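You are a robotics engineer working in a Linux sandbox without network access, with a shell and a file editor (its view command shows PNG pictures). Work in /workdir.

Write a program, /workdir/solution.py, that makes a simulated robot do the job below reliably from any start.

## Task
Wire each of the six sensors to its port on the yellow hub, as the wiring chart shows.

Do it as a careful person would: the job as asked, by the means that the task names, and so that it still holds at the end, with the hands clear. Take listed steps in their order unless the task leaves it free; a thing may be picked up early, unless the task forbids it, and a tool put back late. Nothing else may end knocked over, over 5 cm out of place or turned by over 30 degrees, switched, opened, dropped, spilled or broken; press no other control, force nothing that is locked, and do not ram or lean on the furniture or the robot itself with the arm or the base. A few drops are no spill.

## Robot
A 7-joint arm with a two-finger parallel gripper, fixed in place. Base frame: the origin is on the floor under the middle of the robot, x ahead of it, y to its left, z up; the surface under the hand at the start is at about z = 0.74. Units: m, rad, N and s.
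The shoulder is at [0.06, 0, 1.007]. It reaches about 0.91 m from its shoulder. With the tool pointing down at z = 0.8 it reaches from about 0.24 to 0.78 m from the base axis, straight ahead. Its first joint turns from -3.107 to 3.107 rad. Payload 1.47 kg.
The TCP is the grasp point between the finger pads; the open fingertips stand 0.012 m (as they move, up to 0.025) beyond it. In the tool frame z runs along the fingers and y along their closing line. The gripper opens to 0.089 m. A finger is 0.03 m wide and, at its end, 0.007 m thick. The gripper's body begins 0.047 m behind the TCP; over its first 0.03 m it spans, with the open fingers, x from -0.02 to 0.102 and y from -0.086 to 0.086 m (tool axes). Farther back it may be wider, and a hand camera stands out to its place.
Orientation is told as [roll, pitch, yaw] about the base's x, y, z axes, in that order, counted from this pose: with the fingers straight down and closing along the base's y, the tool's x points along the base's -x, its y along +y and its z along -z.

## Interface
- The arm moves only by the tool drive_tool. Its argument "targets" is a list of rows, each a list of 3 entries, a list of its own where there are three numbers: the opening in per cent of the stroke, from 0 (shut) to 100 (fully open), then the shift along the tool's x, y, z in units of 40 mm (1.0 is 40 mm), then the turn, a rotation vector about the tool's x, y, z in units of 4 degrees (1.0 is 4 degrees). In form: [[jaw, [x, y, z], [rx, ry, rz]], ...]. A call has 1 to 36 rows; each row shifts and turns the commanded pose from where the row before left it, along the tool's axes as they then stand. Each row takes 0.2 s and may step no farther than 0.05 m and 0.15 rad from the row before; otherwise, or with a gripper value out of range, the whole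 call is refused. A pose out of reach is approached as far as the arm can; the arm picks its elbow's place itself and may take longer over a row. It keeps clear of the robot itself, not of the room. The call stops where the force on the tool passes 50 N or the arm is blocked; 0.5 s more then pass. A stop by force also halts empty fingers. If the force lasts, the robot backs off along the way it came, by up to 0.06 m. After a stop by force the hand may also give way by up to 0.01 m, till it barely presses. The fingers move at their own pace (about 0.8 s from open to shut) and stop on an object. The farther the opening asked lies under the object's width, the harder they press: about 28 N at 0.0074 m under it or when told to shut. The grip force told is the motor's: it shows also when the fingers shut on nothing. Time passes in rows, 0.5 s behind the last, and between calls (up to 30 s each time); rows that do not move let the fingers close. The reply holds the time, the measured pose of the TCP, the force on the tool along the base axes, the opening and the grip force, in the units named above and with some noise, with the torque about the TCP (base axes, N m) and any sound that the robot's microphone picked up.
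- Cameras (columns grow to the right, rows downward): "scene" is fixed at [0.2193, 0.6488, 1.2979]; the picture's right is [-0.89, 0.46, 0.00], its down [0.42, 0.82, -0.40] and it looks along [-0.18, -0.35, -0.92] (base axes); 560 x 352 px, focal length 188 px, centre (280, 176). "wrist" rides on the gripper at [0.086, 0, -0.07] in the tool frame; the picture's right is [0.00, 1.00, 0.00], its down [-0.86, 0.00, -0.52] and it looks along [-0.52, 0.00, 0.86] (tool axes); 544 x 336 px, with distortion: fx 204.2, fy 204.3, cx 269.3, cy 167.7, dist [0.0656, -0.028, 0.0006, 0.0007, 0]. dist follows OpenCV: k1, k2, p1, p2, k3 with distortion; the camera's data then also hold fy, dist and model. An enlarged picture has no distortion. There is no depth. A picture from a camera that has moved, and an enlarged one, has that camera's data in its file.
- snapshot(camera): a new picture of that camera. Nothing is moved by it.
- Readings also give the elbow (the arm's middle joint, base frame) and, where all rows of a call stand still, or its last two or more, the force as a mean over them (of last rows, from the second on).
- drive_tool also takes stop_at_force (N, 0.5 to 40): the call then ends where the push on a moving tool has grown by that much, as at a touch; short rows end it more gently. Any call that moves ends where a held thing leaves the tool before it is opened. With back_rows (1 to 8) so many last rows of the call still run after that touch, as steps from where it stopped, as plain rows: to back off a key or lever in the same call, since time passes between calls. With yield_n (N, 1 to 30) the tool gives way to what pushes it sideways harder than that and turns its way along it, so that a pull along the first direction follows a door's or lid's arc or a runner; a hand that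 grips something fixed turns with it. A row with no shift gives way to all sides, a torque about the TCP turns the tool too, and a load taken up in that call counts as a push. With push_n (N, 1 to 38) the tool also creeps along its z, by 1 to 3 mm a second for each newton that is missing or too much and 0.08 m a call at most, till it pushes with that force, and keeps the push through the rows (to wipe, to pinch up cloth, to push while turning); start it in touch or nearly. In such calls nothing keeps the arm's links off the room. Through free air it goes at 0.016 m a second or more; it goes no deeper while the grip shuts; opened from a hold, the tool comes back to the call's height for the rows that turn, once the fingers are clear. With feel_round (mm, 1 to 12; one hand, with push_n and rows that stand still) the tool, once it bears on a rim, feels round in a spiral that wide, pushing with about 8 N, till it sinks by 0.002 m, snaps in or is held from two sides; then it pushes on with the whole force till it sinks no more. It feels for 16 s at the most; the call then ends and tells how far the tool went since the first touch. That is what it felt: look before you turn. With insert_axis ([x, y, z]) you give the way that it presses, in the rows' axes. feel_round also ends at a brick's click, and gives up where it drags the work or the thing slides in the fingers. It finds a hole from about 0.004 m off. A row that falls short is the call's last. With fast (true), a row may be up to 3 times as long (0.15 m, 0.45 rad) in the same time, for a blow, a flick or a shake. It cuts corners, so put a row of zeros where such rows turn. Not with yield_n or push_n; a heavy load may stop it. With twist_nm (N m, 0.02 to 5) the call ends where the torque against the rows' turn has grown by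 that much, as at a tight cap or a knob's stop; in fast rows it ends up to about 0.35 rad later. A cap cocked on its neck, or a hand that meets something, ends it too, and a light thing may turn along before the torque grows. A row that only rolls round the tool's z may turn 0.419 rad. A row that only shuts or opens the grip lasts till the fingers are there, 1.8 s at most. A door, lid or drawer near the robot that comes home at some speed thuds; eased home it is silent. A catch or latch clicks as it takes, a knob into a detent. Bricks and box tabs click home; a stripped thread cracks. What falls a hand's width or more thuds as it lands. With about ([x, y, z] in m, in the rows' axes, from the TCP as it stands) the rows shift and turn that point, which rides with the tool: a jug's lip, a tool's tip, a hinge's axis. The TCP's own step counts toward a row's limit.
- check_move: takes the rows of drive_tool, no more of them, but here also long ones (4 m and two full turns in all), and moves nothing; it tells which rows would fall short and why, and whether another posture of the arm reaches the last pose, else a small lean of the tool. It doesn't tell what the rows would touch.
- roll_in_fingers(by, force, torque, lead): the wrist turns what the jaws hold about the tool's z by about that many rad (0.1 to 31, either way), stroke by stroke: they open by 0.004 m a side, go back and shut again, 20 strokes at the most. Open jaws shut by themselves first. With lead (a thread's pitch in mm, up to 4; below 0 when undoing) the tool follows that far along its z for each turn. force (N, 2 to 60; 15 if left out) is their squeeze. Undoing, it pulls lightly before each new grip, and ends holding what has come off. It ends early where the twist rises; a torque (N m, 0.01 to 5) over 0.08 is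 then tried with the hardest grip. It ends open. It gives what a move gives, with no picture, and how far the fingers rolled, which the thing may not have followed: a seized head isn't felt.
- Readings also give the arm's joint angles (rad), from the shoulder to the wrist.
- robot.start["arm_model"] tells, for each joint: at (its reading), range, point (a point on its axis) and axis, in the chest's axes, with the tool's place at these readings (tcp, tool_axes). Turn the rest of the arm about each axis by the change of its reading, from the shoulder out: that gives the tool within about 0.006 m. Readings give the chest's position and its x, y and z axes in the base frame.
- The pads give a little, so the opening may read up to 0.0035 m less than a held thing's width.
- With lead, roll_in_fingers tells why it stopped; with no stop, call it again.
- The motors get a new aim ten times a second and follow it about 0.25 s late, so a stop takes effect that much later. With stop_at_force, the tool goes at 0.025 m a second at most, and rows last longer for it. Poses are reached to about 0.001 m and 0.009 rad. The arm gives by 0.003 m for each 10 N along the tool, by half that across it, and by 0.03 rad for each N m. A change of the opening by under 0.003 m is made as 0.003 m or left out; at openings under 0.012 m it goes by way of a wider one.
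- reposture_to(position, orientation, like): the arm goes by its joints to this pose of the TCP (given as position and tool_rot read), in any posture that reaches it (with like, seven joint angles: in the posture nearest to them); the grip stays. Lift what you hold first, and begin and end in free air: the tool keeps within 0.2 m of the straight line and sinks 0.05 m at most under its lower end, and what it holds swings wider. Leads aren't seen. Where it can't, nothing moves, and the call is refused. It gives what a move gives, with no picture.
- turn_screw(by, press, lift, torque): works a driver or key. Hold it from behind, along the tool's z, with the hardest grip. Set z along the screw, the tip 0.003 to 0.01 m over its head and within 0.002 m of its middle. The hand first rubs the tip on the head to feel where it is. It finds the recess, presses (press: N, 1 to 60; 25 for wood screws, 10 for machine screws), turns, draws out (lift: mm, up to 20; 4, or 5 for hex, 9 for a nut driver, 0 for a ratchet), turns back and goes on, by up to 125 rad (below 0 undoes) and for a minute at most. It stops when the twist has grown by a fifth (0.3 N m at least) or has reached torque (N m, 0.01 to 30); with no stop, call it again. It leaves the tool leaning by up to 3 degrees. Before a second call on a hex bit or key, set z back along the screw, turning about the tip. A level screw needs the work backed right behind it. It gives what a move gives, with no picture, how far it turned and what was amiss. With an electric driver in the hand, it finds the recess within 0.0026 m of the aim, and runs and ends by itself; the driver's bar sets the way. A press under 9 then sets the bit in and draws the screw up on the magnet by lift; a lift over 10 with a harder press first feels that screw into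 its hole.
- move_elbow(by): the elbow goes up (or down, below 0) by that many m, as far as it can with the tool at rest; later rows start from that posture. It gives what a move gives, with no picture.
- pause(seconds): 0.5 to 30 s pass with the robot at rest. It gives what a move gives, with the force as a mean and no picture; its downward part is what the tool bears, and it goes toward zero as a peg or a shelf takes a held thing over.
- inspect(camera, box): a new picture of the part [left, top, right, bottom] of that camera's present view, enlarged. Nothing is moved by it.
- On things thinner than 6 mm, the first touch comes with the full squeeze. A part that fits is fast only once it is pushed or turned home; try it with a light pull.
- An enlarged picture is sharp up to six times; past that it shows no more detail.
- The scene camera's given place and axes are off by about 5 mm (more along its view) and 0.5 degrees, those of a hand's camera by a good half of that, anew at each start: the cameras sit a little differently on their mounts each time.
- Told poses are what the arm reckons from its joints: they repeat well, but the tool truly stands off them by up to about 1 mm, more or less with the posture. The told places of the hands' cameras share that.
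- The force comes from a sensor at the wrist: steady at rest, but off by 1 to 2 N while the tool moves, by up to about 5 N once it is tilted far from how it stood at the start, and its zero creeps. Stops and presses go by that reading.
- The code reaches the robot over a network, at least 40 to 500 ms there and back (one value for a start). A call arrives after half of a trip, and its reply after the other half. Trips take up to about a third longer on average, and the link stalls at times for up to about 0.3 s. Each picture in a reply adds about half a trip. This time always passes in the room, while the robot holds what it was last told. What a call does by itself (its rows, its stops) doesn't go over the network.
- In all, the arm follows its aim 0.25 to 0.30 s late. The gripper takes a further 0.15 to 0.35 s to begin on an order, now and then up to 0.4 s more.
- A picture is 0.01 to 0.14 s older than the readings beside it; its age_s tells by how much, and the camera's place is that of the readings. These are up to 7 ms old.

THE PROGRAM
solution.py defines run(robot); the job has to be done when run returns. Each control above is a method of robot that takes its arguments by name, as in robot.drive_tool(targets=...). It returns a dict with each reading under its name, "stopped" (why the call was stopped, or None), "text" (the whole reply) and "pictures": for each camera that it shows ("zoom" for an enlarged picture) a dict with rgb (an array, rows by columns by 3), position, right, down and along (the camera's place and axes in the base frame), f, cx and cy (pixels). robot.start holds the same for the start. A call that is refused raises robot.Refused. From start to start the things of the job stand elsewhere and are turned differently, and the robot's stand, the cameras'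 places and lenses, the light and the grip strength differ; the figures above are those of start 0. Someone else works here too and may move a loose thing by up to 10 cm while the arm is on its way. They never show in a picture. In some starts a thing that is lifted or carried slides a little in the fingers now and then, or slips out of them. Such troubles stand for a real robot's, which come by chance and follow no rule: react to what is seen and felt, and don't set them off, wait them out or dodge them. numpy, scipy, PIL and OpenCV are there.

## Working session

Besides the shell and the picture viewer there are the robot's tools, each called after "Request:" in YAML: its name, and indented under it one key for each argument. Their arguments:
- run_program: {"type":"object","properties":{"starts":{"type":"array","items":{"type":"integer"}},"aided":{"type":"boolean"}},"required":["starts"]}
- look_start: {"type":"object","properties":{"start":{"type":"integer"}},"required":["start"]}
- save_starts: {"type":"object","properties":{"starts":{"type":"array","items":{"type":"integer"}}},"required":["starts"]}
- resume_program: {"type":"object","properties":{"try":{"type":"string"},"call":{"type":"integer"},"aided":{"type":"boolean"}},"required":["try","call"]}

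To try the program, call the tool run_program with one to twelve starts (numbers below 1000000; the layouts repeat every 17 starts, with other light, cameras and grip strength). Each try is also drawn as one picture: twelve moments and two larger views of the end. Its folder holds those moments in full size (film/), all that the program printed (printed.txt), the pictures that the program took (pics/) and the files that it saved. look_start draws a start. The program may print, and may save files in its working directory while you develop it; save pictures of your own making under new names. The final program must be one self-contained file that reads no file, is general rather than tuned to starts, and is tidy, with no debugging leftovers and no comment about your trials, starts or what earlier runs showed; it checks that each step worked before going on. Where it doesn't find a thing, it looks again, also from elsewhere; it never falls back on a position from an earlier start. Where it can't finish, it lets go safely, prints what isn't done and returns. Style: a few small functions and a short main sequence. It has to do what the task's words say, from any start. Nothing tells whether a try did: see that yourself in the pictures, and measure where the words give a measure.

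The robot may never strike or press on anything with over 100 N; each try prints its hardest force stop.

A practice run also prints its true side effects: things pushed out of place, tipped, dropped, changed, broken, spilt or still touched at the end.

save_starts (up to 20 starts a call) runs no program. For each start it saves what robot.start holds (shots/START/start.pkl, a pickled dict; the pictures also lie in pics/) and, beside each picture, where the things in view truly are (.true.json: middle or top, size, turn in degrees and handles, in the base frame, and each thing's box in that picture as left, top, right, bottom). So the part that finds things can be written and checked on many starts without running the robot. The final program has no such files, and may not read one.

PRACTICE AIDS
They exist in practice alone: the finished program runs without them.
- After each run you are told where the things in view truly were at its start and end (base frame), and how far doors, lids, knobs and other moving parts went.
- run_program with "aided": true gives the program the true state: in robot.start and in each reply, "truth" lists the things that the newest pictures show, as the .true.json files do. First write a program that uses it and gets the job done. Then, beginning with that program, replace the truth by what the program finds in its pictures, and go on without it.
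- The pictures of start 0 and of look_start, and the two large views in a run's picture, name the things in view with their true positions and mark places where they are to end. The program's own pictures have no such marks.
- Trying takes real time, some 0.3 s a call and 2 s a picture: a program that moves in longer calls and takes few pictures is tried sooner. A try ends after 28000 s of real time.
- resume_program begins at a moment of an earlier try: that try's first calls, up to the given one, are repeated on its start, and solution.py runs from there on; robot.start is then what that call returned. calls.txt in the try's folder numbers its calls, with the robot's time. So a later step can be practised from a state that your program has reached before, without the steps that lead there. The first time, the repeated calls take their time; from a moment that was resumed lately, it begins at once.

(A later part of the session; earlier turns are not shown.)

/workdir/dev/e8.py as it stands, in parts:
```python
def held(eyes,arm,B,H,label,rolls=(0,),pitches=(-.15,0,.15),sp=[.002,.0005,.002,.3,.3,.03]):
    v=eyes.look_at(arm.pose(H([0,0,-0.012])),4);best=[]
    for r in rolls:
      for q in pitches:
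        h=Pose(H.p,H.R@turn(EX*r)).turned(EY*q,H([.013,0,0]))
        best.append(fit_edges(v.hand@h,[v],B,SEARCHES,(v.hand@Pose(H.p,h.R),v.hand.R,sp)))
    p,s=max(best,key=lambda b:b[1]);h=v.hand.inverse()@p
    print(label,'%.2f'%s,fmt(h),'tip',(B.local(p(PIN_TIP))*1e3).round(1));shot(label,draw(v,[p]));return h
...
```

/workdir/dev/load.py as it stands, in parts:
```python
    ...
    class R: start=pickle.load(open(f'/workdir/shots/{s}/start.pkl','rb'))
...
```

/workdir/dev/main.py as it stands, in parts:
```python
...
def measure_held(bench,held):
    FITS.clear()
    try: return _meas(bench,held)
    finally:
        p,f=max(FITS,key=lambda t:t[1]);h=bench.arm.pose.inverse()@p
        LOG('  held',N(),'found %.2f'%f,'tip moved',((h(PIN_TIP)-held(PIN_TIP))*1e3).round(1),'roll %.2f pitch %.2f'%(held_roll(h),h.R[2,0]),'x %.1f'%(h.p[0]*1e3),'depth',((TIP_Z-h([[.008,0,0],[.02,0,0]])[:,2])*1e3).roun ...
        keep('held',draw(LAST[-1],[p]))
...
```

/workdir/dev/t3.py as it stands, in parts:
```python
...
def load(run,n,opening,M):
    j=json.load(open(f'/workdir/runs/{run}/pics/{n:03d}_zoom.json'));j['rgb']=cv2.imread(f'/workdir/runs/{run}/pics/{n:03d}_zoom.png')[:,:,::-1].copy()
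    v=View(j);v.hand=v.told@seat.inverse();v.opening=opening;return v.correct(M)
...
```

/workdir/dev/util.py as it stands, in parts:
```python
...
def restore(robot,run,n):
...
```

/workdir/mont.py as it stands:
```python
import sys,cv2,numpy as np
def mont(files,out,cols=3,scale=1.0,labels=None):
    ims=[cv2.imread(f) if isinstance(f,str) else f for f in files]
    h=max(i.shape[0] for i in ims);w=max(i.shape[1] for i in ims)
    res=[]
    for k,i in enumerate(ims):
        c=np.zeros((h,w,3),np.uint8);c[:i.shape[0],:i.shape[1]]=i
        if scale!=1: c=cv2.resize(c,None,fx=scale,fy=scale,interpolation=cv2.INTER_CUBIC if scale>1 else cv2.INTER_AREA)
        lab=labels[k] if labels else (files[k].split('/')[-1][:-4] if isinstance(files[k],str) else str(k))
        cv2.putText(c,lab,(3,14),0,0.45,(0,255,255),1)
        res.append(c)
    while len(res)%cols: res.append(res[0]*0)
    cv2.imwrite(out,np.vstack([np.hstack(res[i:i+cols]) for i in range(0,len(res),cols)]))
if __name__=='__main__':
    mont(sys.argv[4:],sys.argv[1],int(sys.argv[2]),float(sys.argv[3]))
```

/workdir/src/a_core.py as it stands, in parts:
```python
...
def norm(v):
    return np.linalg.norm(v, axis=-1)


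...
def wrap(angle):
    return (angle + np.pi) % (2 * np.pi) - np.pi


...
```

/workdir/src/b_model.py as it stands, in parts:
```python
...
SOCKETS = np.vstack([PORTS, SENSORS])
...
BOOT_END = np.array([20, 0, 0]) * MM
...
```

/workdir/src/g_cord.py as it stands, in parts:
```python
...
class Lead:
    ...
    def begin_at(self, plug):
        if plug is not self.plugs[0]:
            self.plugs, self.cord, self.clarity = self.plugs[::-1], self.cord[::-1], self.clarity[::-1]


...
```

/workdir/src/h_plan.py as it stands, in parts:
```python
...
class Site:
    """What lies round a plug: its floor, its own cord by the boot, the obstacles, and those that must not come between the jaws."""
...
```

```bash
cd /workdir/runs; awk "/== call 662 /,/== call 852 /" 027_start22/log.txt | sed 's/tip moved/d/' | cut -c1-135; ls 027_start22 | grep "d06[6-9]\|d07"; cat > ../dev/m2.py <<'EOF'
import sys,cv2,numpy as np,glob
# m2.py cols width run:callprefix[_kind] ...
cols,w=int(sys.argv[1]),int(sys.argv[2]);h=w*352//560;ims=[]
for a in sys.argv[3:]:
    r,k=a.split(':');fs=sorted(glob.glob('/workdir/runs/%s/%s*'%(r,k)))
    for f in fs:
        im=cv2.resize(cv2.imread(f),(w,h),interpolation=cv2.INTER_AREA);cv2.putText(im,r[4:]+' '+f.split('/')[-1][:-4],(3,12),0,.42,(0,255,255),1);ims.append(im)
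ims+=[ims[0]*0]*(-len(ims)%cols)
cv2.imwrite('/workdir/v/m.png',np.vstack([np.hstack(ims[i:i+cols]) for i in range(0,len(ims),cols)]))
EOF
python3 ../dev/m2.py 3 480 027_start22:sk0662 027_start22:d06[67] 027_start22:sk0735 027_start22:d074[2-9]_fail 027_start22:sk0798
```

```text
== call 662 t=1075 real 1382 seated [2, 4, 10, 11] views 32 plugs 12 g2:0.83 p2:0.81 w2:0.75 r2:0.76 b2:0.71 y2:0.34
 step lay_plug () 0.1
 take black plug w14 roll -1.64 cost 0.1 at [-156, 148, 26] z [ 0.  0. -1.]
  down 670 F [-0.7  0.   3.8] open 13.9 depth [10.7 18. ]
 land 672 [-165, 30, 0] -> [-141, 345, 43]
   call 678  ['heard: thud, thud'] [-0.6  0.1  0.1] open 0.0232
== call 735 t=1198 real 1506 seated [2, 4, 10, 11] views 32 plugs 10 g2:0.82 p2:0.79 r2:0.80 w2:0.75 y2:0.31
 step plug_in (3, 7) 1.4
 take green plug w8 roll -0.01 cost 0.3 at [100, -23, 55] z [-0.12 -0.   -0.99]
  down 741 F [-0.1  0.5  0.1] open 7.6 depth [7.5 9.1]
   call 742 stopped in row 22: the force on the tool [] [-0.1  0.3  0.3] open 0.0079
 SETBACK 742 the cord caught at [10, -45, 388] F [-0.1  0.3  0.3] open 7.9
   call 746 stopped in row 1: the force on the tool  [] [-0.2 -0.1  0.4] open 0.0079
== call 798 t=1294 real 1622 seated [2, 4, 10, 11] views 32 plugs 10 p2:0.80 r2:0.77 w2:0.74 g2:0.66 y2:0.49
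 step plug_in (3, 7) 0.9
 take green plug w8 roll -1.49 cost 0.6 at [10, -101, 74] z [-0.15  0.11 -0.98]
  down 804 F [ 0.  -0.6  2.1] open 7.9 depth [4.4 5.2]
 land 806 [-180, 240, 0] -> [46, -16, 150]
  held 808 found 0.75 d [-1.2  0.7 -9. ] roll -1.69 pitch -0.15 x 22.0 depth [5.9 7.8] open 7.9
 roll 808 wall [20, -40] roll -1.69
 push 812 socket 3 heading -0.15
  held 814 found 0.85 d [0.8 1.8 1.1] roll -0.04 pitch -0.10 x 21.6 depth [5.  6.2] open 7.9
  held 816 found 0.83 d [ 0.1 -0.2  0.4] roll -0.04 pitch -0.10 x 21.6 depth [4.6 5.8] open 7.9
   call 821  ['heard: snap'] [-1.9  0.2  9. ] open 0.0079
  press True 0.1:0 4.7:2 6.4:9 8.8:13 13.8:9 15.0:2
== call 852 t=1412 real 1798 seated [2, 3, 4, 10, 11] views 16 plugs 10 p2:0.76 g2:0.73 r2:0.61 y2:0.46 w1:0.13
d0670_take.jpg
d0672_hang.jpg
d0741_take.jpg
d0742_last.jpg
d0743_fail.jpg
d0744_fail.jpg
```

View /workdir/v/m.png

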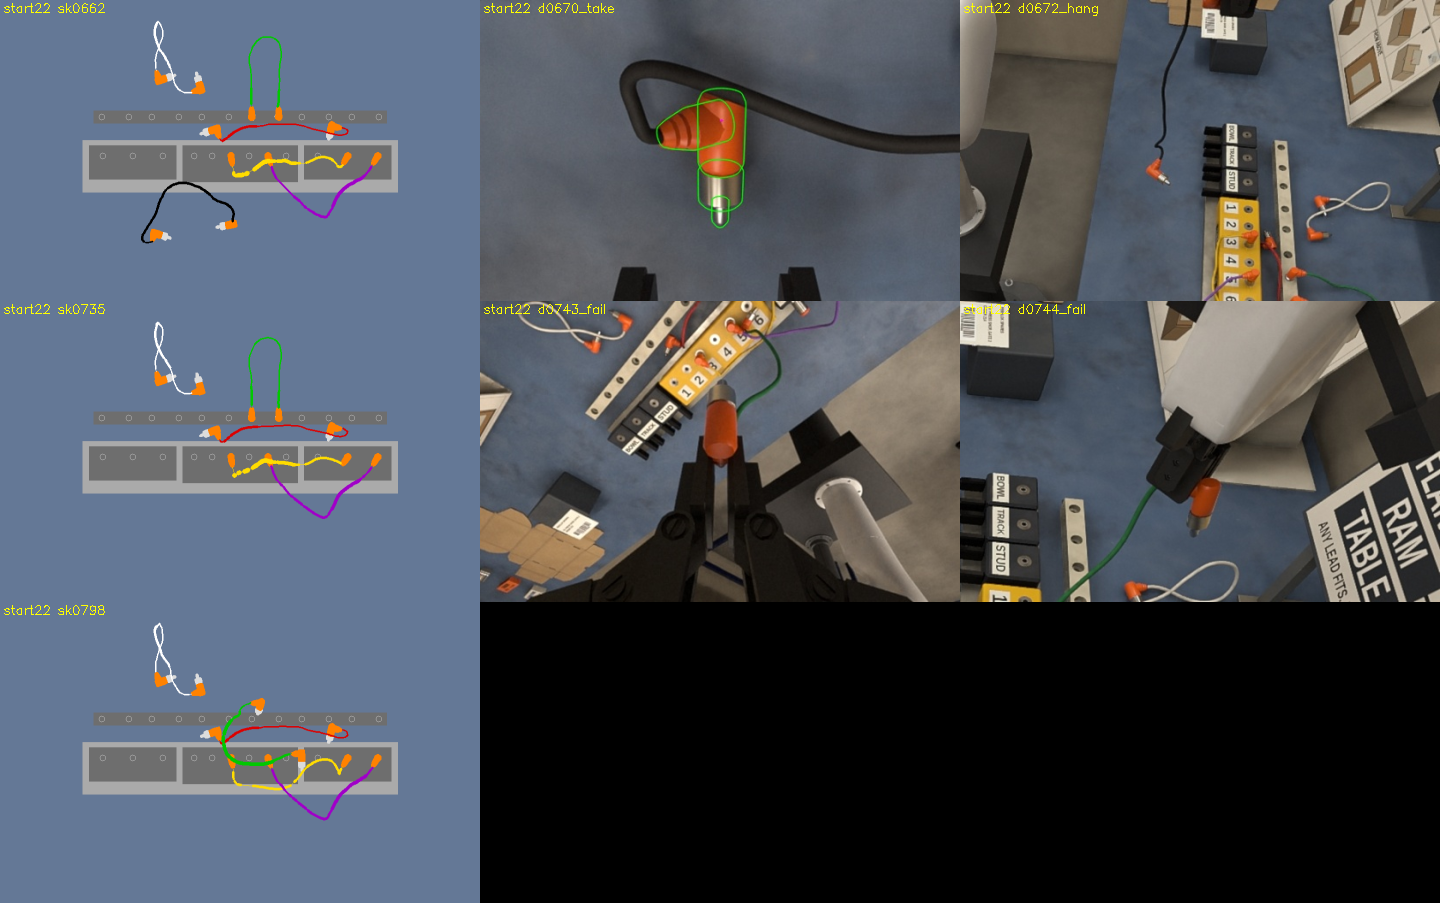

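```bash
cd /workdir/runs; python3 ../dev/m2.py 3 480 027_start18:d0100_take 027_start18:d0110_fail 027_start18:sk0163 027_start18:d0169_take 027_start18:d017[12]_fail 027_start18:d0780_fail 027_start18:d0781_fail 027_start18:d1373_fail; awk "/== call 94 /,/== call 222 /" 027_start18/log.txt | sed 's/tip moved/d/' | cut -c1-135 | tail -12
```

```text
 roll 102 wall [20, 201] roll 1.88
   call 105 stopped in row 1: the force on the tool  [] [0.1 0.3 4.1] open 0.0000
 push 106 socket 7 heading 0.45
  held 108 found 0.36 d [ 18.3  17.9 -16.1] roll -0.59 pitch 0.44 x 23.5 depth [ 2.4 -3. ] open 0.0
 SETBACK 108 the plug is not well in the hand at [-24, 201, 119] F [ 0.3 -0.1  0.5] open 0.0
== call 163 t=271 real 286 seated [3] views 32 plugs 12 r2:0.82 g2:0.75 p2:0.75 b2:0.70 w2:0.58 y2:0.42
 step straighten (7, 3) 1.5
 take yellow plug w14 roll -2.53 cost 0.0 at [59, 182, 79] z [ 0.  0. -1.]
  down 169 F [ 0.2 -0.7  0.3] open 13.7 depth [12.5 23.1]
   call 170 stopped in row 1: the force on the tool  [] [-2.8  1.6 -0.7] open 0.0137
 SETBACK 170 the cord caught at [61, 183, 79] F [-2.8  1.6 -0.7] open 13.7
== call 222 t=334 real 356 seated [3] views 32 plugs 12 p2:0.77 b2:0.71 g2:0.73 r2:0.71 w2:0.39 y1:0.42
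```

View /workdir/v/m.png

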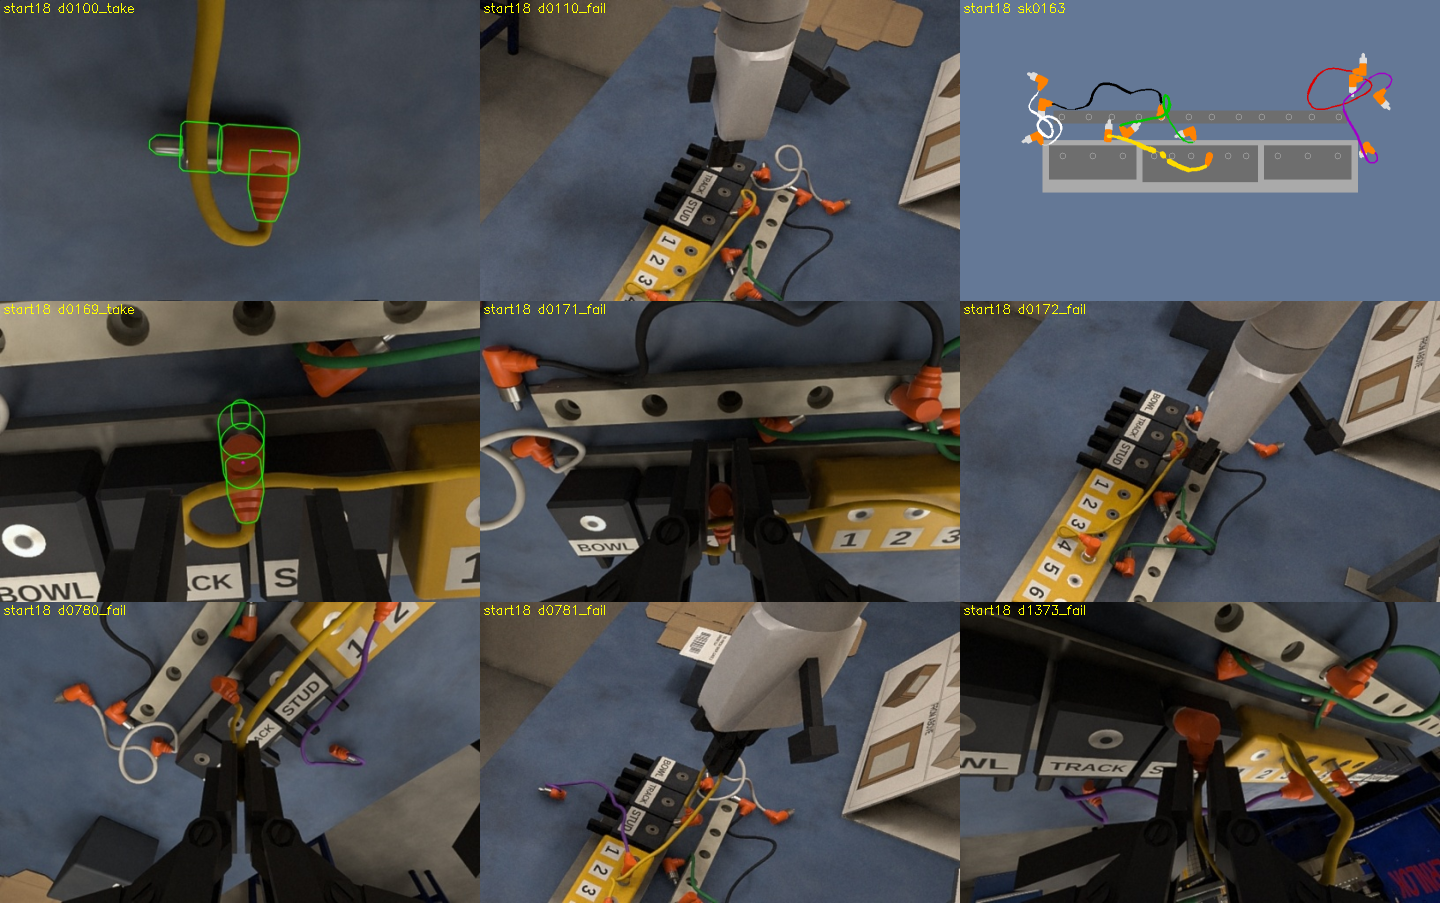

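```bash
cd /workdir/runs; python3 ../dev/m2.py 4 400 027_start19:d0151_take 027_start19:d0153_held 027_start19:d0159_held 027_start19:d0161_fail 027_start21:d0304_take 027_start21:d0306_held 027_start21:d0312_held 027_start21:d0314_fail 027_start21:sk0772 027_start21:d0784_held 027_start21:d0790_held 027_start21:d0792_fail 027_start18:d0231_take 027_start18:d0233_hang 027_start18:d0235_held 027_start18:d0241_fail
```

```text
(no output)
```

View /workdir/v/m.png

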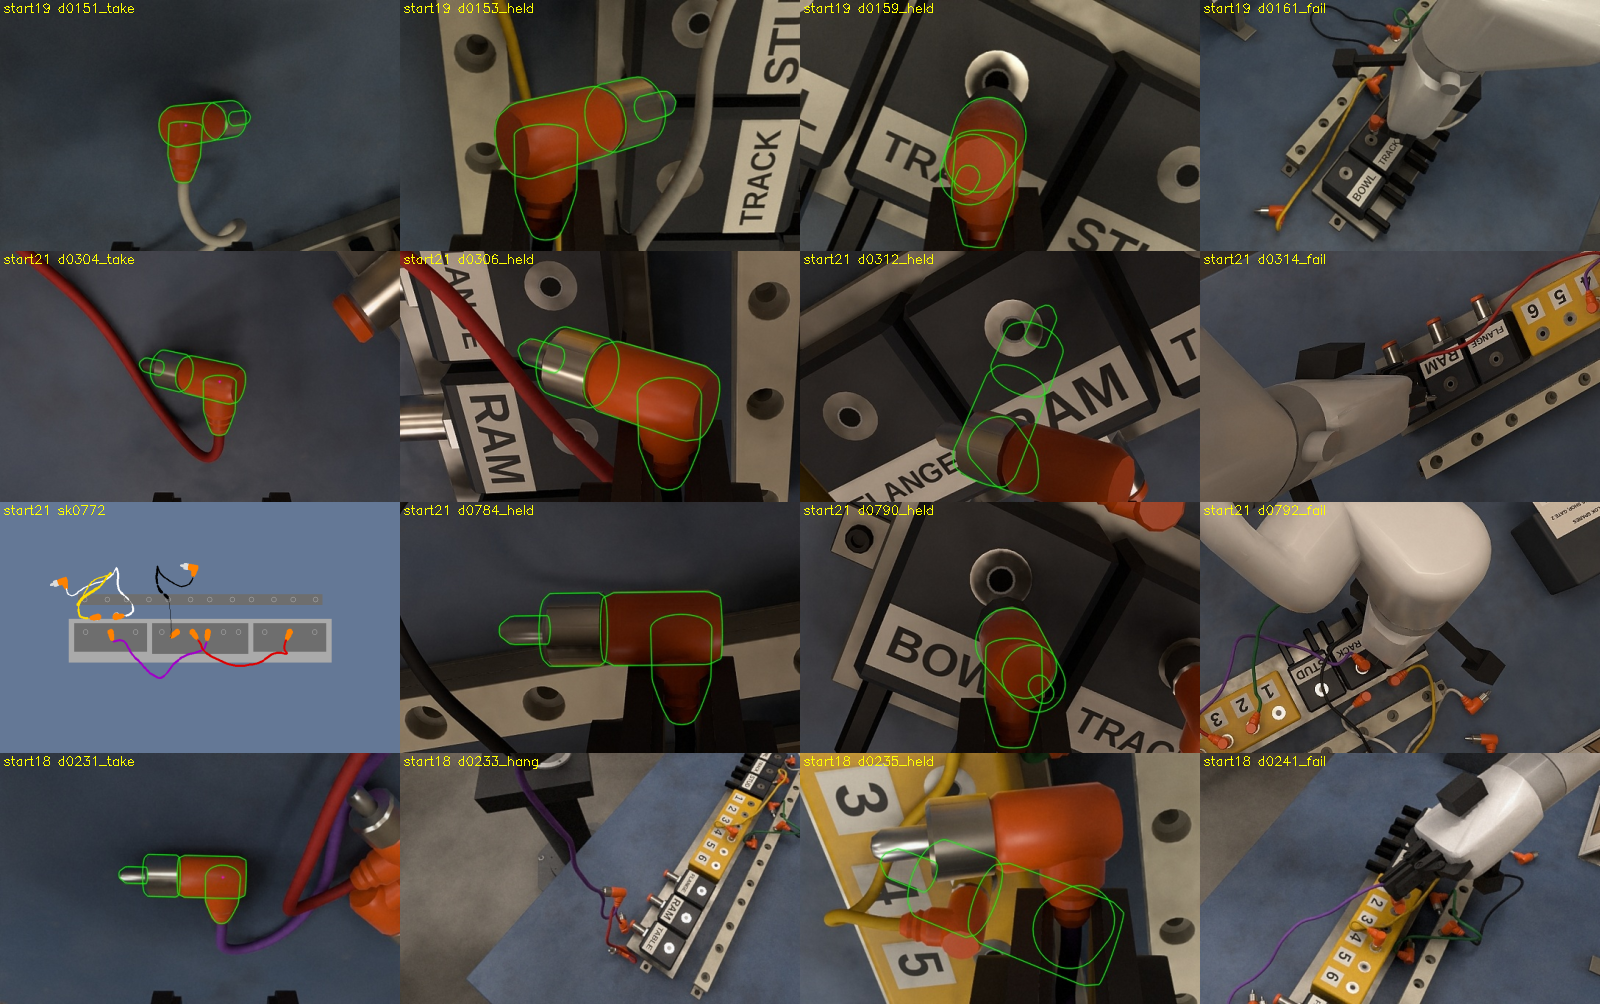

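```bash
cd /workdir && cat src/g_cord.py src/f_edge.py
```

```text
# ---------------------------------------------------------------- tracing cords

COLOURS = ("yellow", "white", "black", "green", "red", "purple")
YELLOW, WHITE, BLACK, GREEN, RED, PURPLE, GREY, ORANGE, BLUE = range(9)
# Tints as (log red over green, log blue over both), against the white of the labels.
TINTS = ((YELLOW, 0.2, -1.0), (GREEN, -0.5, -0.1), (RED, 0.95, -0.5), (RED, 0.65, -0.3), (PURPLE, 0.35, 0.4),
         (GREY, 0.0, 0.0), (GREY, 0.15, -0.25), (ORANGE, 0.8, -0.9), (ORANGE, 0.5, -0.5), (BLUE, -0.14, 0.27))
CORD_STEP = 5 * MM
BENDS = np.array([[0.0, 0.0]] + [[size * np.cos(a), size * np.sin(a)] for k, size in enumerate((0.15, 0.35, 0.7))
                                 for a in (np.arange(6) + k / 2) * np.pi / 3])


def label_white(views):
    points = (SENSORS[:, None] + grid(np.linspace(-37, -20, 8), np.linspace(-22, 22, 12), [1]) * MM).reshape(-1, 3)
    return np.percentile(np.vstack([v.sample(v.smooth(), points)[v.sees(points)] for v in views]), 70, axis=0)


def colour_classes(view, white, width):
    """The class of each pixel; width is that of a cord, in pixels."""
    red, green, blue = cv2.split(np.log((view.smooth() + 5) / (white + 5).astype(np.float32)))
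    a, b, light = red - green, blue - (red + green) / 2, (red + green + blue) / 3
    nearest = np.argmin([(a - np.float32(x)) ** 2 + (b - np.float32(y)) ** 2 for _, x, y in TINTS], 0)
    classes = np.array([tint[0] for tint in TINTS], np.uint8)[nearest]
    groove = cv2.morphologyEx(light, cv2.MORPH_BLACKHAT, np.ones((int(2 * width) | 1,) * 2))
    classes[(classes == GREY) & (light > -0.9)] = WHITE
    classes[(classes == GREY) & (light < -1.35)] = BLACK
    classes[np.isin(classes, (GREY, BLUE, YELLOW, ORANGE)) & (green < -1.3) & (red < -1.1) & (groove > 0.3)] = BLACK
    return classes


def solid_depth(view, plugs):
    """How far along the view the board, a finger or a plug stops the sight, for every second pixel."""
    rows, columns = view.rgb.shape[:2]
    x, y = np.meshgrid(np.arange(0.5, columns, 2) - view.centre[0], np.arange(0.5, rows, 2) - view.centre[1])
    rays = np.dstack([x, y, np.full(x.shape, view.f)]) @ view.camera.R.T / view.f
    depth = np.full(x.shape, 9, np.float32)
    for frame, boxes in ((ORIGIN, BLOCKS), (view.hand, finger_boxes(view.opening) + np.array([[-MM], [MM]]))):
        slow = np.moveaxis(1 / (rays @ frame.R + 1e-9), -1, 0).astype(np.float32)
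        for low, high in (boxes - frame.local(view.camera.p)).astype(np.float32):
            a, b = low[:, None, None] * slow, high[:, None, None] * slow
            enter, leave = np.minimum(a, b).max(0), np.maximum(a, b).min(0)
            depth = np.where((enter < leave) & (enter > 0), np.minimum(depth, enter), depth)
    x, y, z = np.moveaxis(view.camera.p + rays * depth[..., None], -1, 0) / MM
    on_board, on_top = (depth < 9) & (z < 47), (np.abs(z - 5) < 0.1) | (np.abs(z - 20.5) < 0.1)
    view.cache["like"] = {WHITE: on_board & (on_top | (x > 60)),
                          BLACK: on_board & ~on_top & ((x > 60) | (np.abs(y) > 116))}
    for plug, corners in itertools.product([p for p in plugs if view.shows(p.p, -50)], RIMS[:4]):
        covered = np.zeros(depth.shape, np.uint8)
        cv2.fillConvexPoly(covered, cv2.convexHull((view.project(plug(corners)) / 2).astype(np.int32)), 1)
        depth[covered > 0] = np.minimum(depth[covered > 0], view.camera.local(plug(corners.mean(0)))[2] - 4 * MM)
    return depth


def cord_map(view, white, colour):
    """For each pixel, how well it suits the middle of a cord of this colour: 100 well, 0 no telling, -100 not at all."""
    width = 2 * CORD_RADIUS * view.f / (view.camera.p[2] - 0.02)
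    if "classes" not in view.cache:
        view.cache["classes"] = colour_classes(view, white, width)
    classes = view.cache["classes"]
    own = (classes == colour).astype(np.uint8)
    depth = cv2.distanceTransform(own, cv2.DIST_L2, 3) - cv2.distanceTransform(1 - own, cv2.DIST_L2, 3)
    value = np.clip(cv2.GaussianBlur(depth, (0, 0), 0.8) / (0.4 * width), np.where(classes == BLUE, -1, -0.6), 1)
    value[cv2.morphologyEx(own, cv2.MORPH_OPEN, np.ones((int(1.9 * width) | 1,) * 2)) > 0] = 0
    if colour in view.cache["like"]:
        like = cv2.dilate(cv2.resize(view.cache["like"][colour].astype(np.uint8), own.shape[::-1]), np.ones((3, 3)))
        value[(like > 0) & (value > 0)] *= 0.25
    return np.round(100 * value).astype(np.int8)


def stack(images):
    size = np.max([image.shape for image in images], 0)
    return np.array([np.pad(image, [(0, rest) for rest in size - image.shape]) for image in images])


class CordField:
    """Tells how well points in space suit a cord of one colour, by all views that see them."""

    def __init__(self, views, solid, white, colour):
        self.maps = stack([cord_map(view, white, colour) for view in views])
        self.solid = solid
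        lenses = [np.array([[v.f, 0, v.centre[0] + 0.5], [0, v.f, v.centre[1] + 0.5], [0, 0, 1]]) @ v.camera.R.T for v in views]
        self.lenses = np.array([np.c_[lens, -lens @ v.camera.p] for lens, v in zip(lenses, views)], np.float32)

    def __call__(self, points):
        x, y, z = np.moveaxis(self.lenses @ np.c_[points, np.ones(len(points))].T.astype(np.float32), 1, 0)
        x, y = x / np.maximum(z, MM), y / np.maximum(z, MM)
        v, k = np.nonzero((z > 0.03) & (x >= 0) & (y >= 0) & (x < self.maps.shape[2]) & (y < self.maps.shape[1]))
        x, y = x[v, k].astype(int), y[v, k].astype(int)
        seen = z[v, k] < self.solid[v, y // 2, x // 2] + MM
        value = np.bincount(k, seen * self.maps[v, y, x] / 100, len(points)) / (np.bincount(k, seen, len(points)) + 0.7)
        return value - 1.5 * inside_board(points)


def inside_board(points):
    x, y, z = points.T
    inside = z < 0.5 * MM
    for low, high in BLOCKS:
        inside |= (z < high[2]) & (x > low[0]) & (x < high[0]) & (y > low[1]) & (y < high[1])
    return inside


def trace(field, plug, steps, ends=(), width=250):
    """Follow a cord from a plug's boot, to that of one of the ends if any are given.

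    Gives its mean merit, its points and the plug at which it ends."""
    ways = unit(np.c_[np.ones(len(BENDS)), 5 * BENDS]) @ plug.R.T
    points, merit = np.tile(plug(BOOT_END), (len(ways), 1)), np.zeros(len(ways))
    boots = np.array([end(BOOT_END) for end in ends])
    history, best = [], (-np.inf, 0, 0)
    for step in range(steps + (3 if ends else 0)):
        side = unit(np.cross(ways, [0.3, 0.5, 0.81]))[:, None]
        ways = unit(ways[:, None] + BENDS[:, :1] * side + BENDS[:, 1:] * np.cross(ways[:, None], side)).reshape(-1, 3)
        points = np.repeat(points, len(BENDS), 0) + CORD_STEP * ways
        merit = (merit[:, None] - 1.5 * norm(BENDS) ** 2).ravel() + field(points)
        miss = cdist(points, boots).min(1) / CORD_STEP if ends else 0 * merit
        order = np.argsort(2 * np.maximum(miss - 0.9 * max(steps - step, 0) - 1, 0) - merit)[:6 * width]
        cells = np.c_[points[order] / (3 * MM), ways[order] * 2].round().astype(int) @ 61 ** np.arange(6)
        keep = order[np.sort(np.unique(cells, return_index=True)[1])[:width]]
        points, ways, merit = points[keep], ways[keep], merit[keep]
        history.append((points, keep // len(BENDS)))
        if step >= steps - (4 if ends else 1):
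            final = merit - 2.5 * miss[keep]
            best = max(best, (final.max() / (step + 1), step, final.argmax()))
    cord, k = [], best[2]
    for points, parents in history[best[1]::-1]:
        cord, k = [points[k]] + cord, parents[k]
    cord = np.array([plug(BOOT_END)] + cord)
    cord[1:-1] = (cord[:-2] + 2 * cord[1:-1] + cord[2:]) / 4
    return best[0], cord, ends[norm(boots - cord[-1]).argmin()] if ends else None


class Lead:
    """A cord as points from the first plug to the second, which may not have been found."""

    def __init__(self, colour, plugs, cord, clarity):
        self.colour, self.plugs, self.cord, self.clarity = colour, plugs, cord, clarity

    @property
    def sure(self):
        return np.convolve(self.clarity, np.ones(5) / 5, "same")

    def begin_at(self, plug):
        if plug is not self.plugs[0]:
            self.plugs, self.cord, self.clarity = self.plugs[::-1], self.cord[::-1], self.clarity[::-1]


def find_leads(views, white, plugs):
    """Trace the cords from plug to plug, the clearest first."""
    solid = stack([solid_depth(view, plugs) for view in views])
    fields = {colour: CordField(views, solid, white, colour) for colour in range(len(COLOURS))}
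    fit = {(plug, colour): trace(field, plug, 4, width=20)[0] + trace(field, plug, 10, width=30)[0]
           for plug in plugs for colour, field in fields.items()}
    plugs, leads, steps = list(plugs), [], round(CORD_LENGTH / CORD_STEP)
    for paired, least in ((True, 0.45), (True, 0.15), (False, 0.0)):
        if not plugs or not fields:
            break
        slots, traces = list(fields) * 2, []
        for row, column in zip(*linear_sum_assignment([[-fit[plug, colour] for colour in slots] for plug in plugs])):
            plug, colour = plugs[row], slots[column]
            ends = [end for end in plugs if paired and end is not plug and norm(end.p - plug.p) < CORD_LENGTH + 0.04]
            if ends or not paired:
                traces.append((*trace(fields[colour], plug, steps, ends), plug, colour))
        for merit, cord, end, plug, colour in sorted(traces, key=lambda t: -t[0]):
            own = [plug, end] if paired else [plug]
            if merit > least and colour in fields and all(p in plugs for p in own):
                leads.append(Lead(colour, own, cord, fields.pop(colour)(cord)))
                plugs = [p for p in plugs if p not in own]
    return leads


# ---------------------------------------------------------------- measuring a plug closely

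def rim(index, along, radius, count=24):
    angles = np.arange(count) * 2 * np.pi / count
    return np.roll(np.c_[np.full(count, along), radius * np.cos(angles), radius * np.sin(angles)], index, 1)


RIMS = [np.vstack([rim(index, *ring) for ring in outline]) for index, outline in PARTS] + [rim(2, *BODY[1][-1])]


def plug_contour(plug, view):
    """Points on the edges of a plug that the view should show, with the outward direction of each."""
    eye, points, normals = plug.local(view.camera.p), [], []
    for corners in RIMS[:4 + int(eye[2] > 0.25 * norm(eye))]:
        hull = corners[cv2.convexHull(view.project(plug(corners)).astype(np.float32), returnPoints=False)[:, 0]]
        sides = np.roll(hull, -1, 0) - hull
        across = np.cross(sides, unit(hull - eye))
        ends = np.cumsum(norm(across))
        marks = np.arange(0.5 * MM, ends[-1], MM)
        k = np.searchsorted(ends, marks)
        points.append(hull[k] + sides[k] * (1 - (ends[k] - marks) / norm(across[k]))[:, None])
        normals.append(unit(across[k]) * np.sign((across[k] * (hull[k] - corners.mean(0))).sum(1))[:, None])
    points, normals = np.vstack(points), np.vstack(normals)
    sight = (points + 0.3 * MM * normals)[:, None] + unit(eye - points)[:, None] * np.arange(0.5, 40, 2)[:, None] * MM
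    clear = (part_distance(sight, PARTS).min(1) > 0) & view.sees(plug(points))
    return plug(points[clear]), normals[clear] @ plug.R.T


def edge_offsets(view, points, normals, search):
    """How far along its normal the clearest edge lies from each point, and how clear it is (0 to 1)."""
    if "log" not in view.cache:
        view.cache["log"] = np.log(view.smooth() + 12)
    cell = max(0.12 * MM, 0.6 * np.median(view.pixel_size(points)))
    steps = np.arange(-int(search / cell) - 2, int(search / cell) + 3) * cell
    profile = view.sample(view.cache["log"], points[:, None] + normals[:, None] * steps[:, None])
    change = profile[:, 2:] - profile[:, :-2]
    slope = norm(change - 0.6 * change.mean(-1, keepdims=True))
    best = (np.sqrt(slope) * np.exp(-0.5 * (steps[1:-1] / search) ** 2))[:, 1:-1].argmax(1) + 1
    three = np.array([slope[np.arange(len(points)), best + k] for k in (-1, 0, 1)])
    fine = np.clip(0.5 * (three[0] - three[2]) / np.minimum(three[0] - 2 * three[1] + three[2], -1e-6), -1, 1)
    return steps[best + 1] + fine * cell, three[1] ** 2 / (three[1] ** 2 + 0.06 ** 2)


def fit_edges(plug, views, searches, belief):
    """Draw a plug's pose to the edges in some views; gives it with the share of its edges that are found."""
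    found = 0.0
    for search in searches:
        slopes, offsets, clear = [], [], []
        for view in views:
            points, normals = plug_contour(plug, view)
            if len(points) > 10:
                slopes.append(np.c_[normals, np.cross(points - plug.p, normals)])
                for values, new in zip((offsets, clear), edge_offsets(view, points, normals, search)):
                    values.append(new)
        if not slopes:
            return plug, 0.0
        slopes, offsets, clear = np.vstack(slopes), np.concatenate(offsets), np.concatenate(clear)
        found = np.mean(clear * np.exp(-(offsets / (0.4 * MM)) ** 2))
        weight = clear / (1 + (2.5 * offsets / search) ** 2) / (1.5 * MM) ** 2
        normal, pull = slopes.T @ (slopes * weight[:, None]), slopes.T @ (offsets * weight)
        trust, back = belief_terms(belief, plug)
        plug = plug.nudged(np.linalg.solve(normal + trust + np.diag([2e5] * 3 + [30] * 3), pull + back))
    return plug, found


SEARCHES = np.array([2, 2, 1.5, 1.2, 1, 0.8, 0.6, 0.5, 0.5]) * MM


def fit_held(guess, view):
    """The pose of a plug between the fingers, where it may have turned; gives it with the share of its edges that are found."""
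    by_boot, axes = view.opening < 11 * MM, view.hand.R
    spread, pivot = [0.0015, 0.0005, 0.003, 0.3 if by_boot else 0.05, 0.3, 0.03], guess(EX * 12 * MM * by_boot)
    eyes, rays = outline_rays([view], guess([0, 0, -5 * MM]), 200)

    def fit_from(start, belief):
        plug, found = fit_edges(start, [view], SEARCHES, belief)
        gaps = silhouette(plug, eyes, rays)[0] / MM
        on_outline = np.sum(np.exp(-(gaps / 0.6) ** 2) / 2 - np.clip(gaps / 1.5, 0, 1)) / (len(gaps) + 1)
        as_guessed = np.exp(-(norm(plug(PIN_TIP) - guess(PIN_TIP)) / (2 * MM)) ** 2)
        return found + on_outline + 0.07 * as_guessed, plug, found, belief

    fits, turns = [], grid(np.arange(-2, 3) * 0.25 if by_boot else [0], np.arange(-4, 5) * 0.18, [0])
    for some in (turns[norm(turns) < 0.32], turns[norm(turns) >= 0.32]):
        for spin in some:
            belief = guess.turned(axes @ spin, pivot), axes, spread
            outlined = fit_plug(belief[0], eyes, rays, np.array([3, 2, 1.5, 1, 0.7, 0.5]) * MM, belief)
            fits += [fit_from(start, belief) for start in (belief[0], outlined)]
        _, plug, found, belief = max(fits, key=lambda fit: fit[0])
        for pitch, depth in grid([-0.07, 0, 0.07], [-1.5 * MM, 0, 1.5 * MM]):
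            start = plug.turned(axes[:, 1] * pitch, plug.p).moved(depth * unit(plug.p - view.camera.p))
            fits.append(fit_from(start, belief))
        _, plug, found, _ = max(fits, key=lambda fit: fit[0])
        if found > 0.65:
            break
    return plug, found
```

```bash
cd /workdir/runs; python3 ../dev/m2.py 4 400 027_start20:sk0174 027_start20:d0178_last 027_start20:d01[78][90]_fail  027_start20:sk1503 027_start20:d1507_last 027_start20:d150[89]_fail 027_start22:sk1034 027_start22:d1038_last 027_start22:d10[34][90]_fail 027_start19:sk0751 027_start19:d0755_last 027_start19:d075[67]_fail
```

```text
(no output)
```

View /workdir/v/m.png

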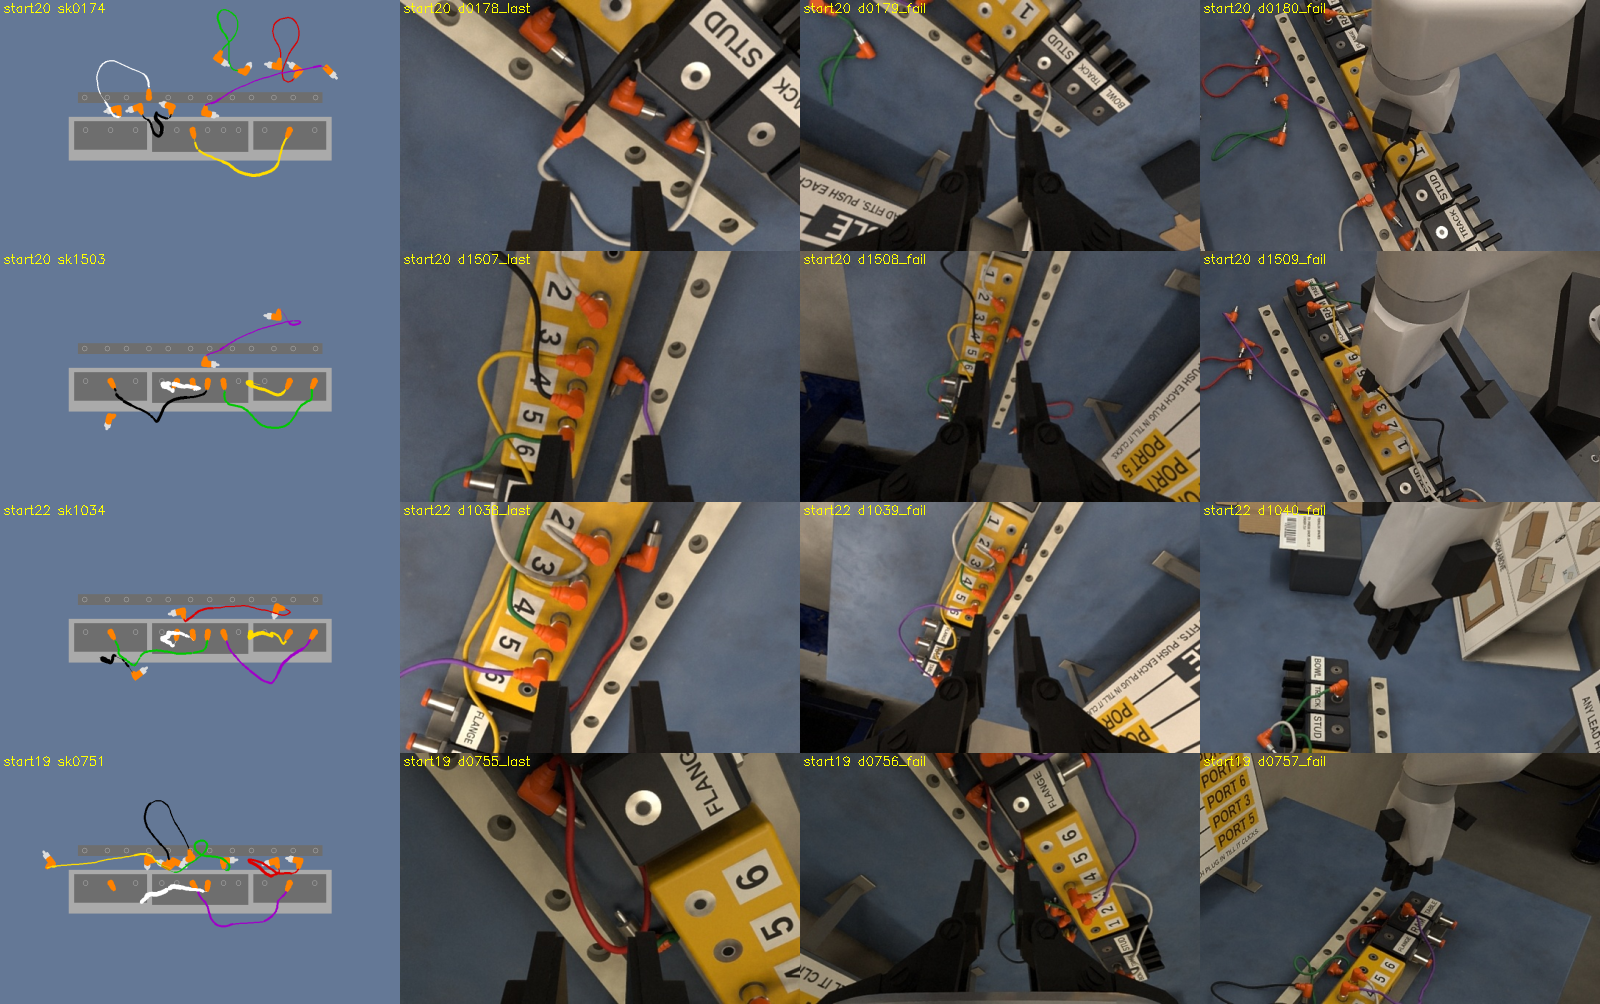

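```bash
cd /workdir && cat > dev/t34.py <<'EOF'
exec(open('/workdir/dev/load.py').read());exec(open('/workdir/dev/util.py').read())
import re,glob
def winding(lead):
    ways=np.diff(np.vstack([lead.plugs[0].p,lead.cord[::2],lead.plugs[1](BOOT_END),lead.plugs[1].p]),axis=0)
    ways=ways[norm(ways[:,:2])>0.003]
    return np.unwrap(np.arctan2(ways[:,1],ways[:,0]))
for run in sorted(glob.glob('runs/027_*'))+sorted(glob.glob('runs/026_*')):
    run=run.split('/')[1]
    if not os.path.exists('runs/%s/log.txt'%run): continue
    for blk in open('runs/%s/log.txt'%run).read().split('== call')[1:]:
        n=int(blk.split()[0]);st=re.search(r' step (plug_in|straighten) \((\d+), (\d+)\)',blk)
        if not st: continue
        s,p=int(st.group(2)),int(st.group(3))
        if p not in eval(re.search(r'seated (\[.*?\])',blk).group(1)): continue
        b,sc=restore(None,run,n);lead=next(l for l in sc.leads if b.seated[p] in l.plugs);lead.begin_at(b.seated[p])
        w=winding(lead);w0=wrap(w[0]-np.pi);w=w-w[0]+w0   # relative to -x
        side=np.sign(SOCKETS[s,1]-SOCKETS[p,1])
        d=lead.plugs[1].p-lead.plugs[0].p;chord=wrap(np.arctan2(d[1],d[0])-np.pi)
        final=w[-1]+(0-wrap(np.arctan2(*lead.plugs[1].R[1::-1,0])-np.pi))
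        sb=re.search(r'SETBACK \d+ (.*?) at',blk);held=re.findall(r'roll (\S+) pitch (\S+)',blk)
        print(run[4:],n,st.group(1)[:4],(s,p),'curl %.1f'%(-side*(w[-1]-chord)),'final/pi %.1f'%(-side*final/np.pi),'hook %.1f'%Site(sc,lead,lead.plugs[1]).hook,' '.join('%s/%s'%h for h in held[:2]),'XX '+sb.group(1) if sb else '')
EOF
python3 dev/t34.py | sort -k3,3 -k9,9n
```

```text
start18 94 plug (7, 3) curl -9.5 final/pi -3.0 hook 2.2 1.88/-0.13 -0.59/0.44 XX the plug is not well in the hand
start17 1108 plug (8, 0) curl -0.4 final/pi -1.0 hook 0.9 1.68/0.30 0.02/0.08 XX the plug has turned in the fingers
start17 1196 plug (8, 0) curl -0.3 final/pi -1.0 hook 0.6 1.68/0.17 0.01/0.00 
start17 565 plug (6, 1) curl -0.9 final/pi -1.0 hook 1.0 1.62/-0.08 0.01/-0.23 
start18 1233 plug (7, 3) curl -5.2 final/pi -1.0 hook 1.1  XX the cord caught
start19 1157 plug (6, 1) curl -3.8 final/pi -1.0 hook 1.7 1.44/0.52 0.03/0.53 
start20 387 plug (10, 2) curl 0.2 final/pi -1.0 hook 0.4 1.52/-0.24 0.01/-0.36 
start20 468 plug (11, 4) curl -5.4 final/pi -1.0 hook 0.3 1.58/-0.10 0.06/-0.20 
start22 1127 plug (6, 1) curl -1.2 final/pi -1.0 hook 1.3 1.56/0.22 -0.01/0.01 
start22 852 plug (7, 3) curl -2.0 final/pi -1.0 hook 1.6 1.35/0.04 -0.02/-0.10 
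start4 94 plug (7, 3) curl -2.6 final/pi -1.0 hook 2.2 1.54/0.13 XX the plug did not turn
start0 290 plug (10, 2) curl 1.6 final/pi 1.0 hook 0.8 -1.54/-0.16 0.01/-0.28 
start0 94 plug (7, 3) curl -0.6 final/pi 1.0 hook 0.4 1.46/-0.06 -0.04/-0.16 
start1 405 plug (11, 4) curl 3.2 final/pi 1.0 hook 2.2 1.33/0.25 0.18/0.35 XX the plug is not seen in the hand
start17 1304 plug (6, 1) curl 0.0 final/pi 1.0 hook 0.5 1.44/0.07 -0.01/-0.21 
start17 227 plug (10, 2) curl 1.5 final/pi 1.0 hook 0.5 1.55/0.17 0.02/0.11 
start17 705 plug (11, 4) curl 0.9 final/pi 1.0 hook 0.8 1.41/0.10 0.03/-0.13 
start17 90 plug (7, 3) curl -0.2 final/pi 1.0 hook 0.8 1.56/0.43 0.04/0.34 
start18 1365 plug (7, 3) curl 1.1 final/pi 1.0 hook 0.7  XX the cord caught
start18 650 plug (7, 3) curl 1.3 final/pi 1.0 hook 1.2  XX the thing slipped out
start19 1422 plug (11, 4) curl -0.1 final/pi 1.0 hook 0.4 1.56/0.22 0.01/0.13 
start19 145 plug (7, 3) curl -0.3 final/pi 1.0 hook 1.8 -0.91/-0.22 0.10/-0.78 XX the plug has turned in the fingers
start19 221 plug (7, 3) curl -0.8 final/pi 1.0 hook 2.3 1.62/-0.17 0.04/-0.35 
start19 669 plug (10, 2) curl 1.2 final/pi 1.0 hook 1.0 -1.47/-0.17 -0.01/-0.28 
start2 175 plug (7, 3) curl 0.2 final/pi 1.0 hook 0.2 1.61/0.40 -0.19/0.21 XX the plug is not seen in the hand
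start2 247 plug (7, 3) curl 0.2 final/pi 1.0 hook 0.2 1.45/-0.03 0.01/-0.11 
start20 723 plug (7, 3) curl 0.8 final/pi 1.0 hook 0.7 1.59/0.16 0.07/-0.05 
start20 96 plug (10, 2) curl 0.6 final/pi 1.0 hook 0.4 1.41/-0.04 -0.01/-0.14 
start21 1114 plug (11, 4) curl 1.3 final/pi 1.0 hook 2.8 1.06/0.25 0.05/0.29 XX the plug has turned in the fingers
start21 298 plug (10, 2) curl 3.0 final/pi 1.0 hook 2.5 1.07/-0.00 -0.48/0.48 XX the plug is not well in the hand
start21 410 plug (10, 2) curl 0.5 final/pi 1.0 hook 0.5 1.58/0.15 0.01/-0.07 
start21 772 plug (6, 1) curl 6.2 final/pi 1.0 hook 1.5 1.58/-0.12 -0.28/-0.80 XX the plug has turned in the fingers
start21 86 plug (7, 3) curl 0.1 final/pi 1.0 hook 1.3 1.53/-0.28 -0.01/-0.28 
start21 917 plug (6, 1) curl 1.0 final/pi 1.0 hook 1.2 -1.58/0.24 -0.02/-0.04 
start22 327 plug (10, 2) curl 3.5 final/pi 1.0 hook 2.7 0.77/-0.15 -0.36/0.50 
start22 491 plug (11, 4) curl 1.4 final/pi 1.0 hook 1.0 0.83/0.36 0.02/0.42 
start3 314 plug (11, 4) curl 1.2 final/pi 1.0 hook 0.3 -1.55/0.23 0.02/0.02 
start3 92 plug (10, 2) curl 1.1 final/pi 1.0 hook 0.2 1.58/-0.08 0.03/-0.25 
start19 1005 stra (6, 1) curl -8.4 final/pi -3.0 hook 1.9  XX the fingers met something
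start19 1078 stra (6, 1) curl -8.5 final/pi -3.0 hook 2.0  XX the cord caught
start17 1070 stra (8, 0) curl -2.6 final/pi -1.0 hook 1.6  
start18 1037 stra (6, 1) curl -5.8 final/pi -1.0 hook 2.7  XX the cord caught
start18 380 stra (6, 1) curl -2.9 final/pi -1.0 hook 2.4  XX the cord caught
start18 445 stra (6, 1) curl -4.1 final/pi -1.0 hook 2.5  XX the cord caught
start18 515 stra (6, 1) curl -5.1 final/pi -1.0 hook 2.8  XX the cord caught
start19 1380 stra (11, 4) curl -1.9 final/pi -1.0 hook 2.5  
start19 628 stra (10, 2) curl -1.8 final/pi -1.0 hook 1.7  
start20 1039 stra (6, 1) curl -2.4 final/pi -1.0 hook 2.7  XX the cord caught
start20 1117 stra (6, 1) curl -3.0 final/pi -1.0 hook 2.8  XX the cord caught
start20 1195 stra (6, 1) curl -5.0 final/pi -1.0 hook 2.9  XX the cord caught
start20 961 stra (6, 1) curl -3.6 final/pi -1.0 hook 2.7  XX the cord caught
start18 163 stra (7, 3) curl -1.0 final/pi 0.4 hook 0.8  XX the cord caught
start0 227 stra (10, 2) curl -0.0 final/pi 1.0 hook 0.9  XX the cord caught
start17 1271 stra (6, 1) curl 1.0 final/pi 1.0 hook 0.4  
start18 583 stra (7, 3) curl 1.8 final/pi 1.0 hook 2.1  XX the cord caught
start19 103 stra (7, 3) curl 3.2 final/pi 1.0 hook 1.5  
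start2 136 stra (7, 3) curl 2.6 final/pi 1.0 hook 2.6  
start20 283 stra (11, 4) curl 1.4 final/pi 1.0 hook 0.2  XX the thing slipped out
start21 1047 stra (11, 4) curl 1.8 final/pi 1.0 hook 2.6  XX the cord caught
start21 1285 stra (11, 4) curl 0.9 final/pi 1.0 hook 2.9  
start21 368 stra (10, 2) curl 3.0 final/pi 1.0 hook 2.2  
start21 694 stra (6, 1) curl 2.1 final/pi 1.0 hook 1.9  
start3 279 stra (11, 4) curl 1.3 final/pi 1.0 hook 0.3  
```

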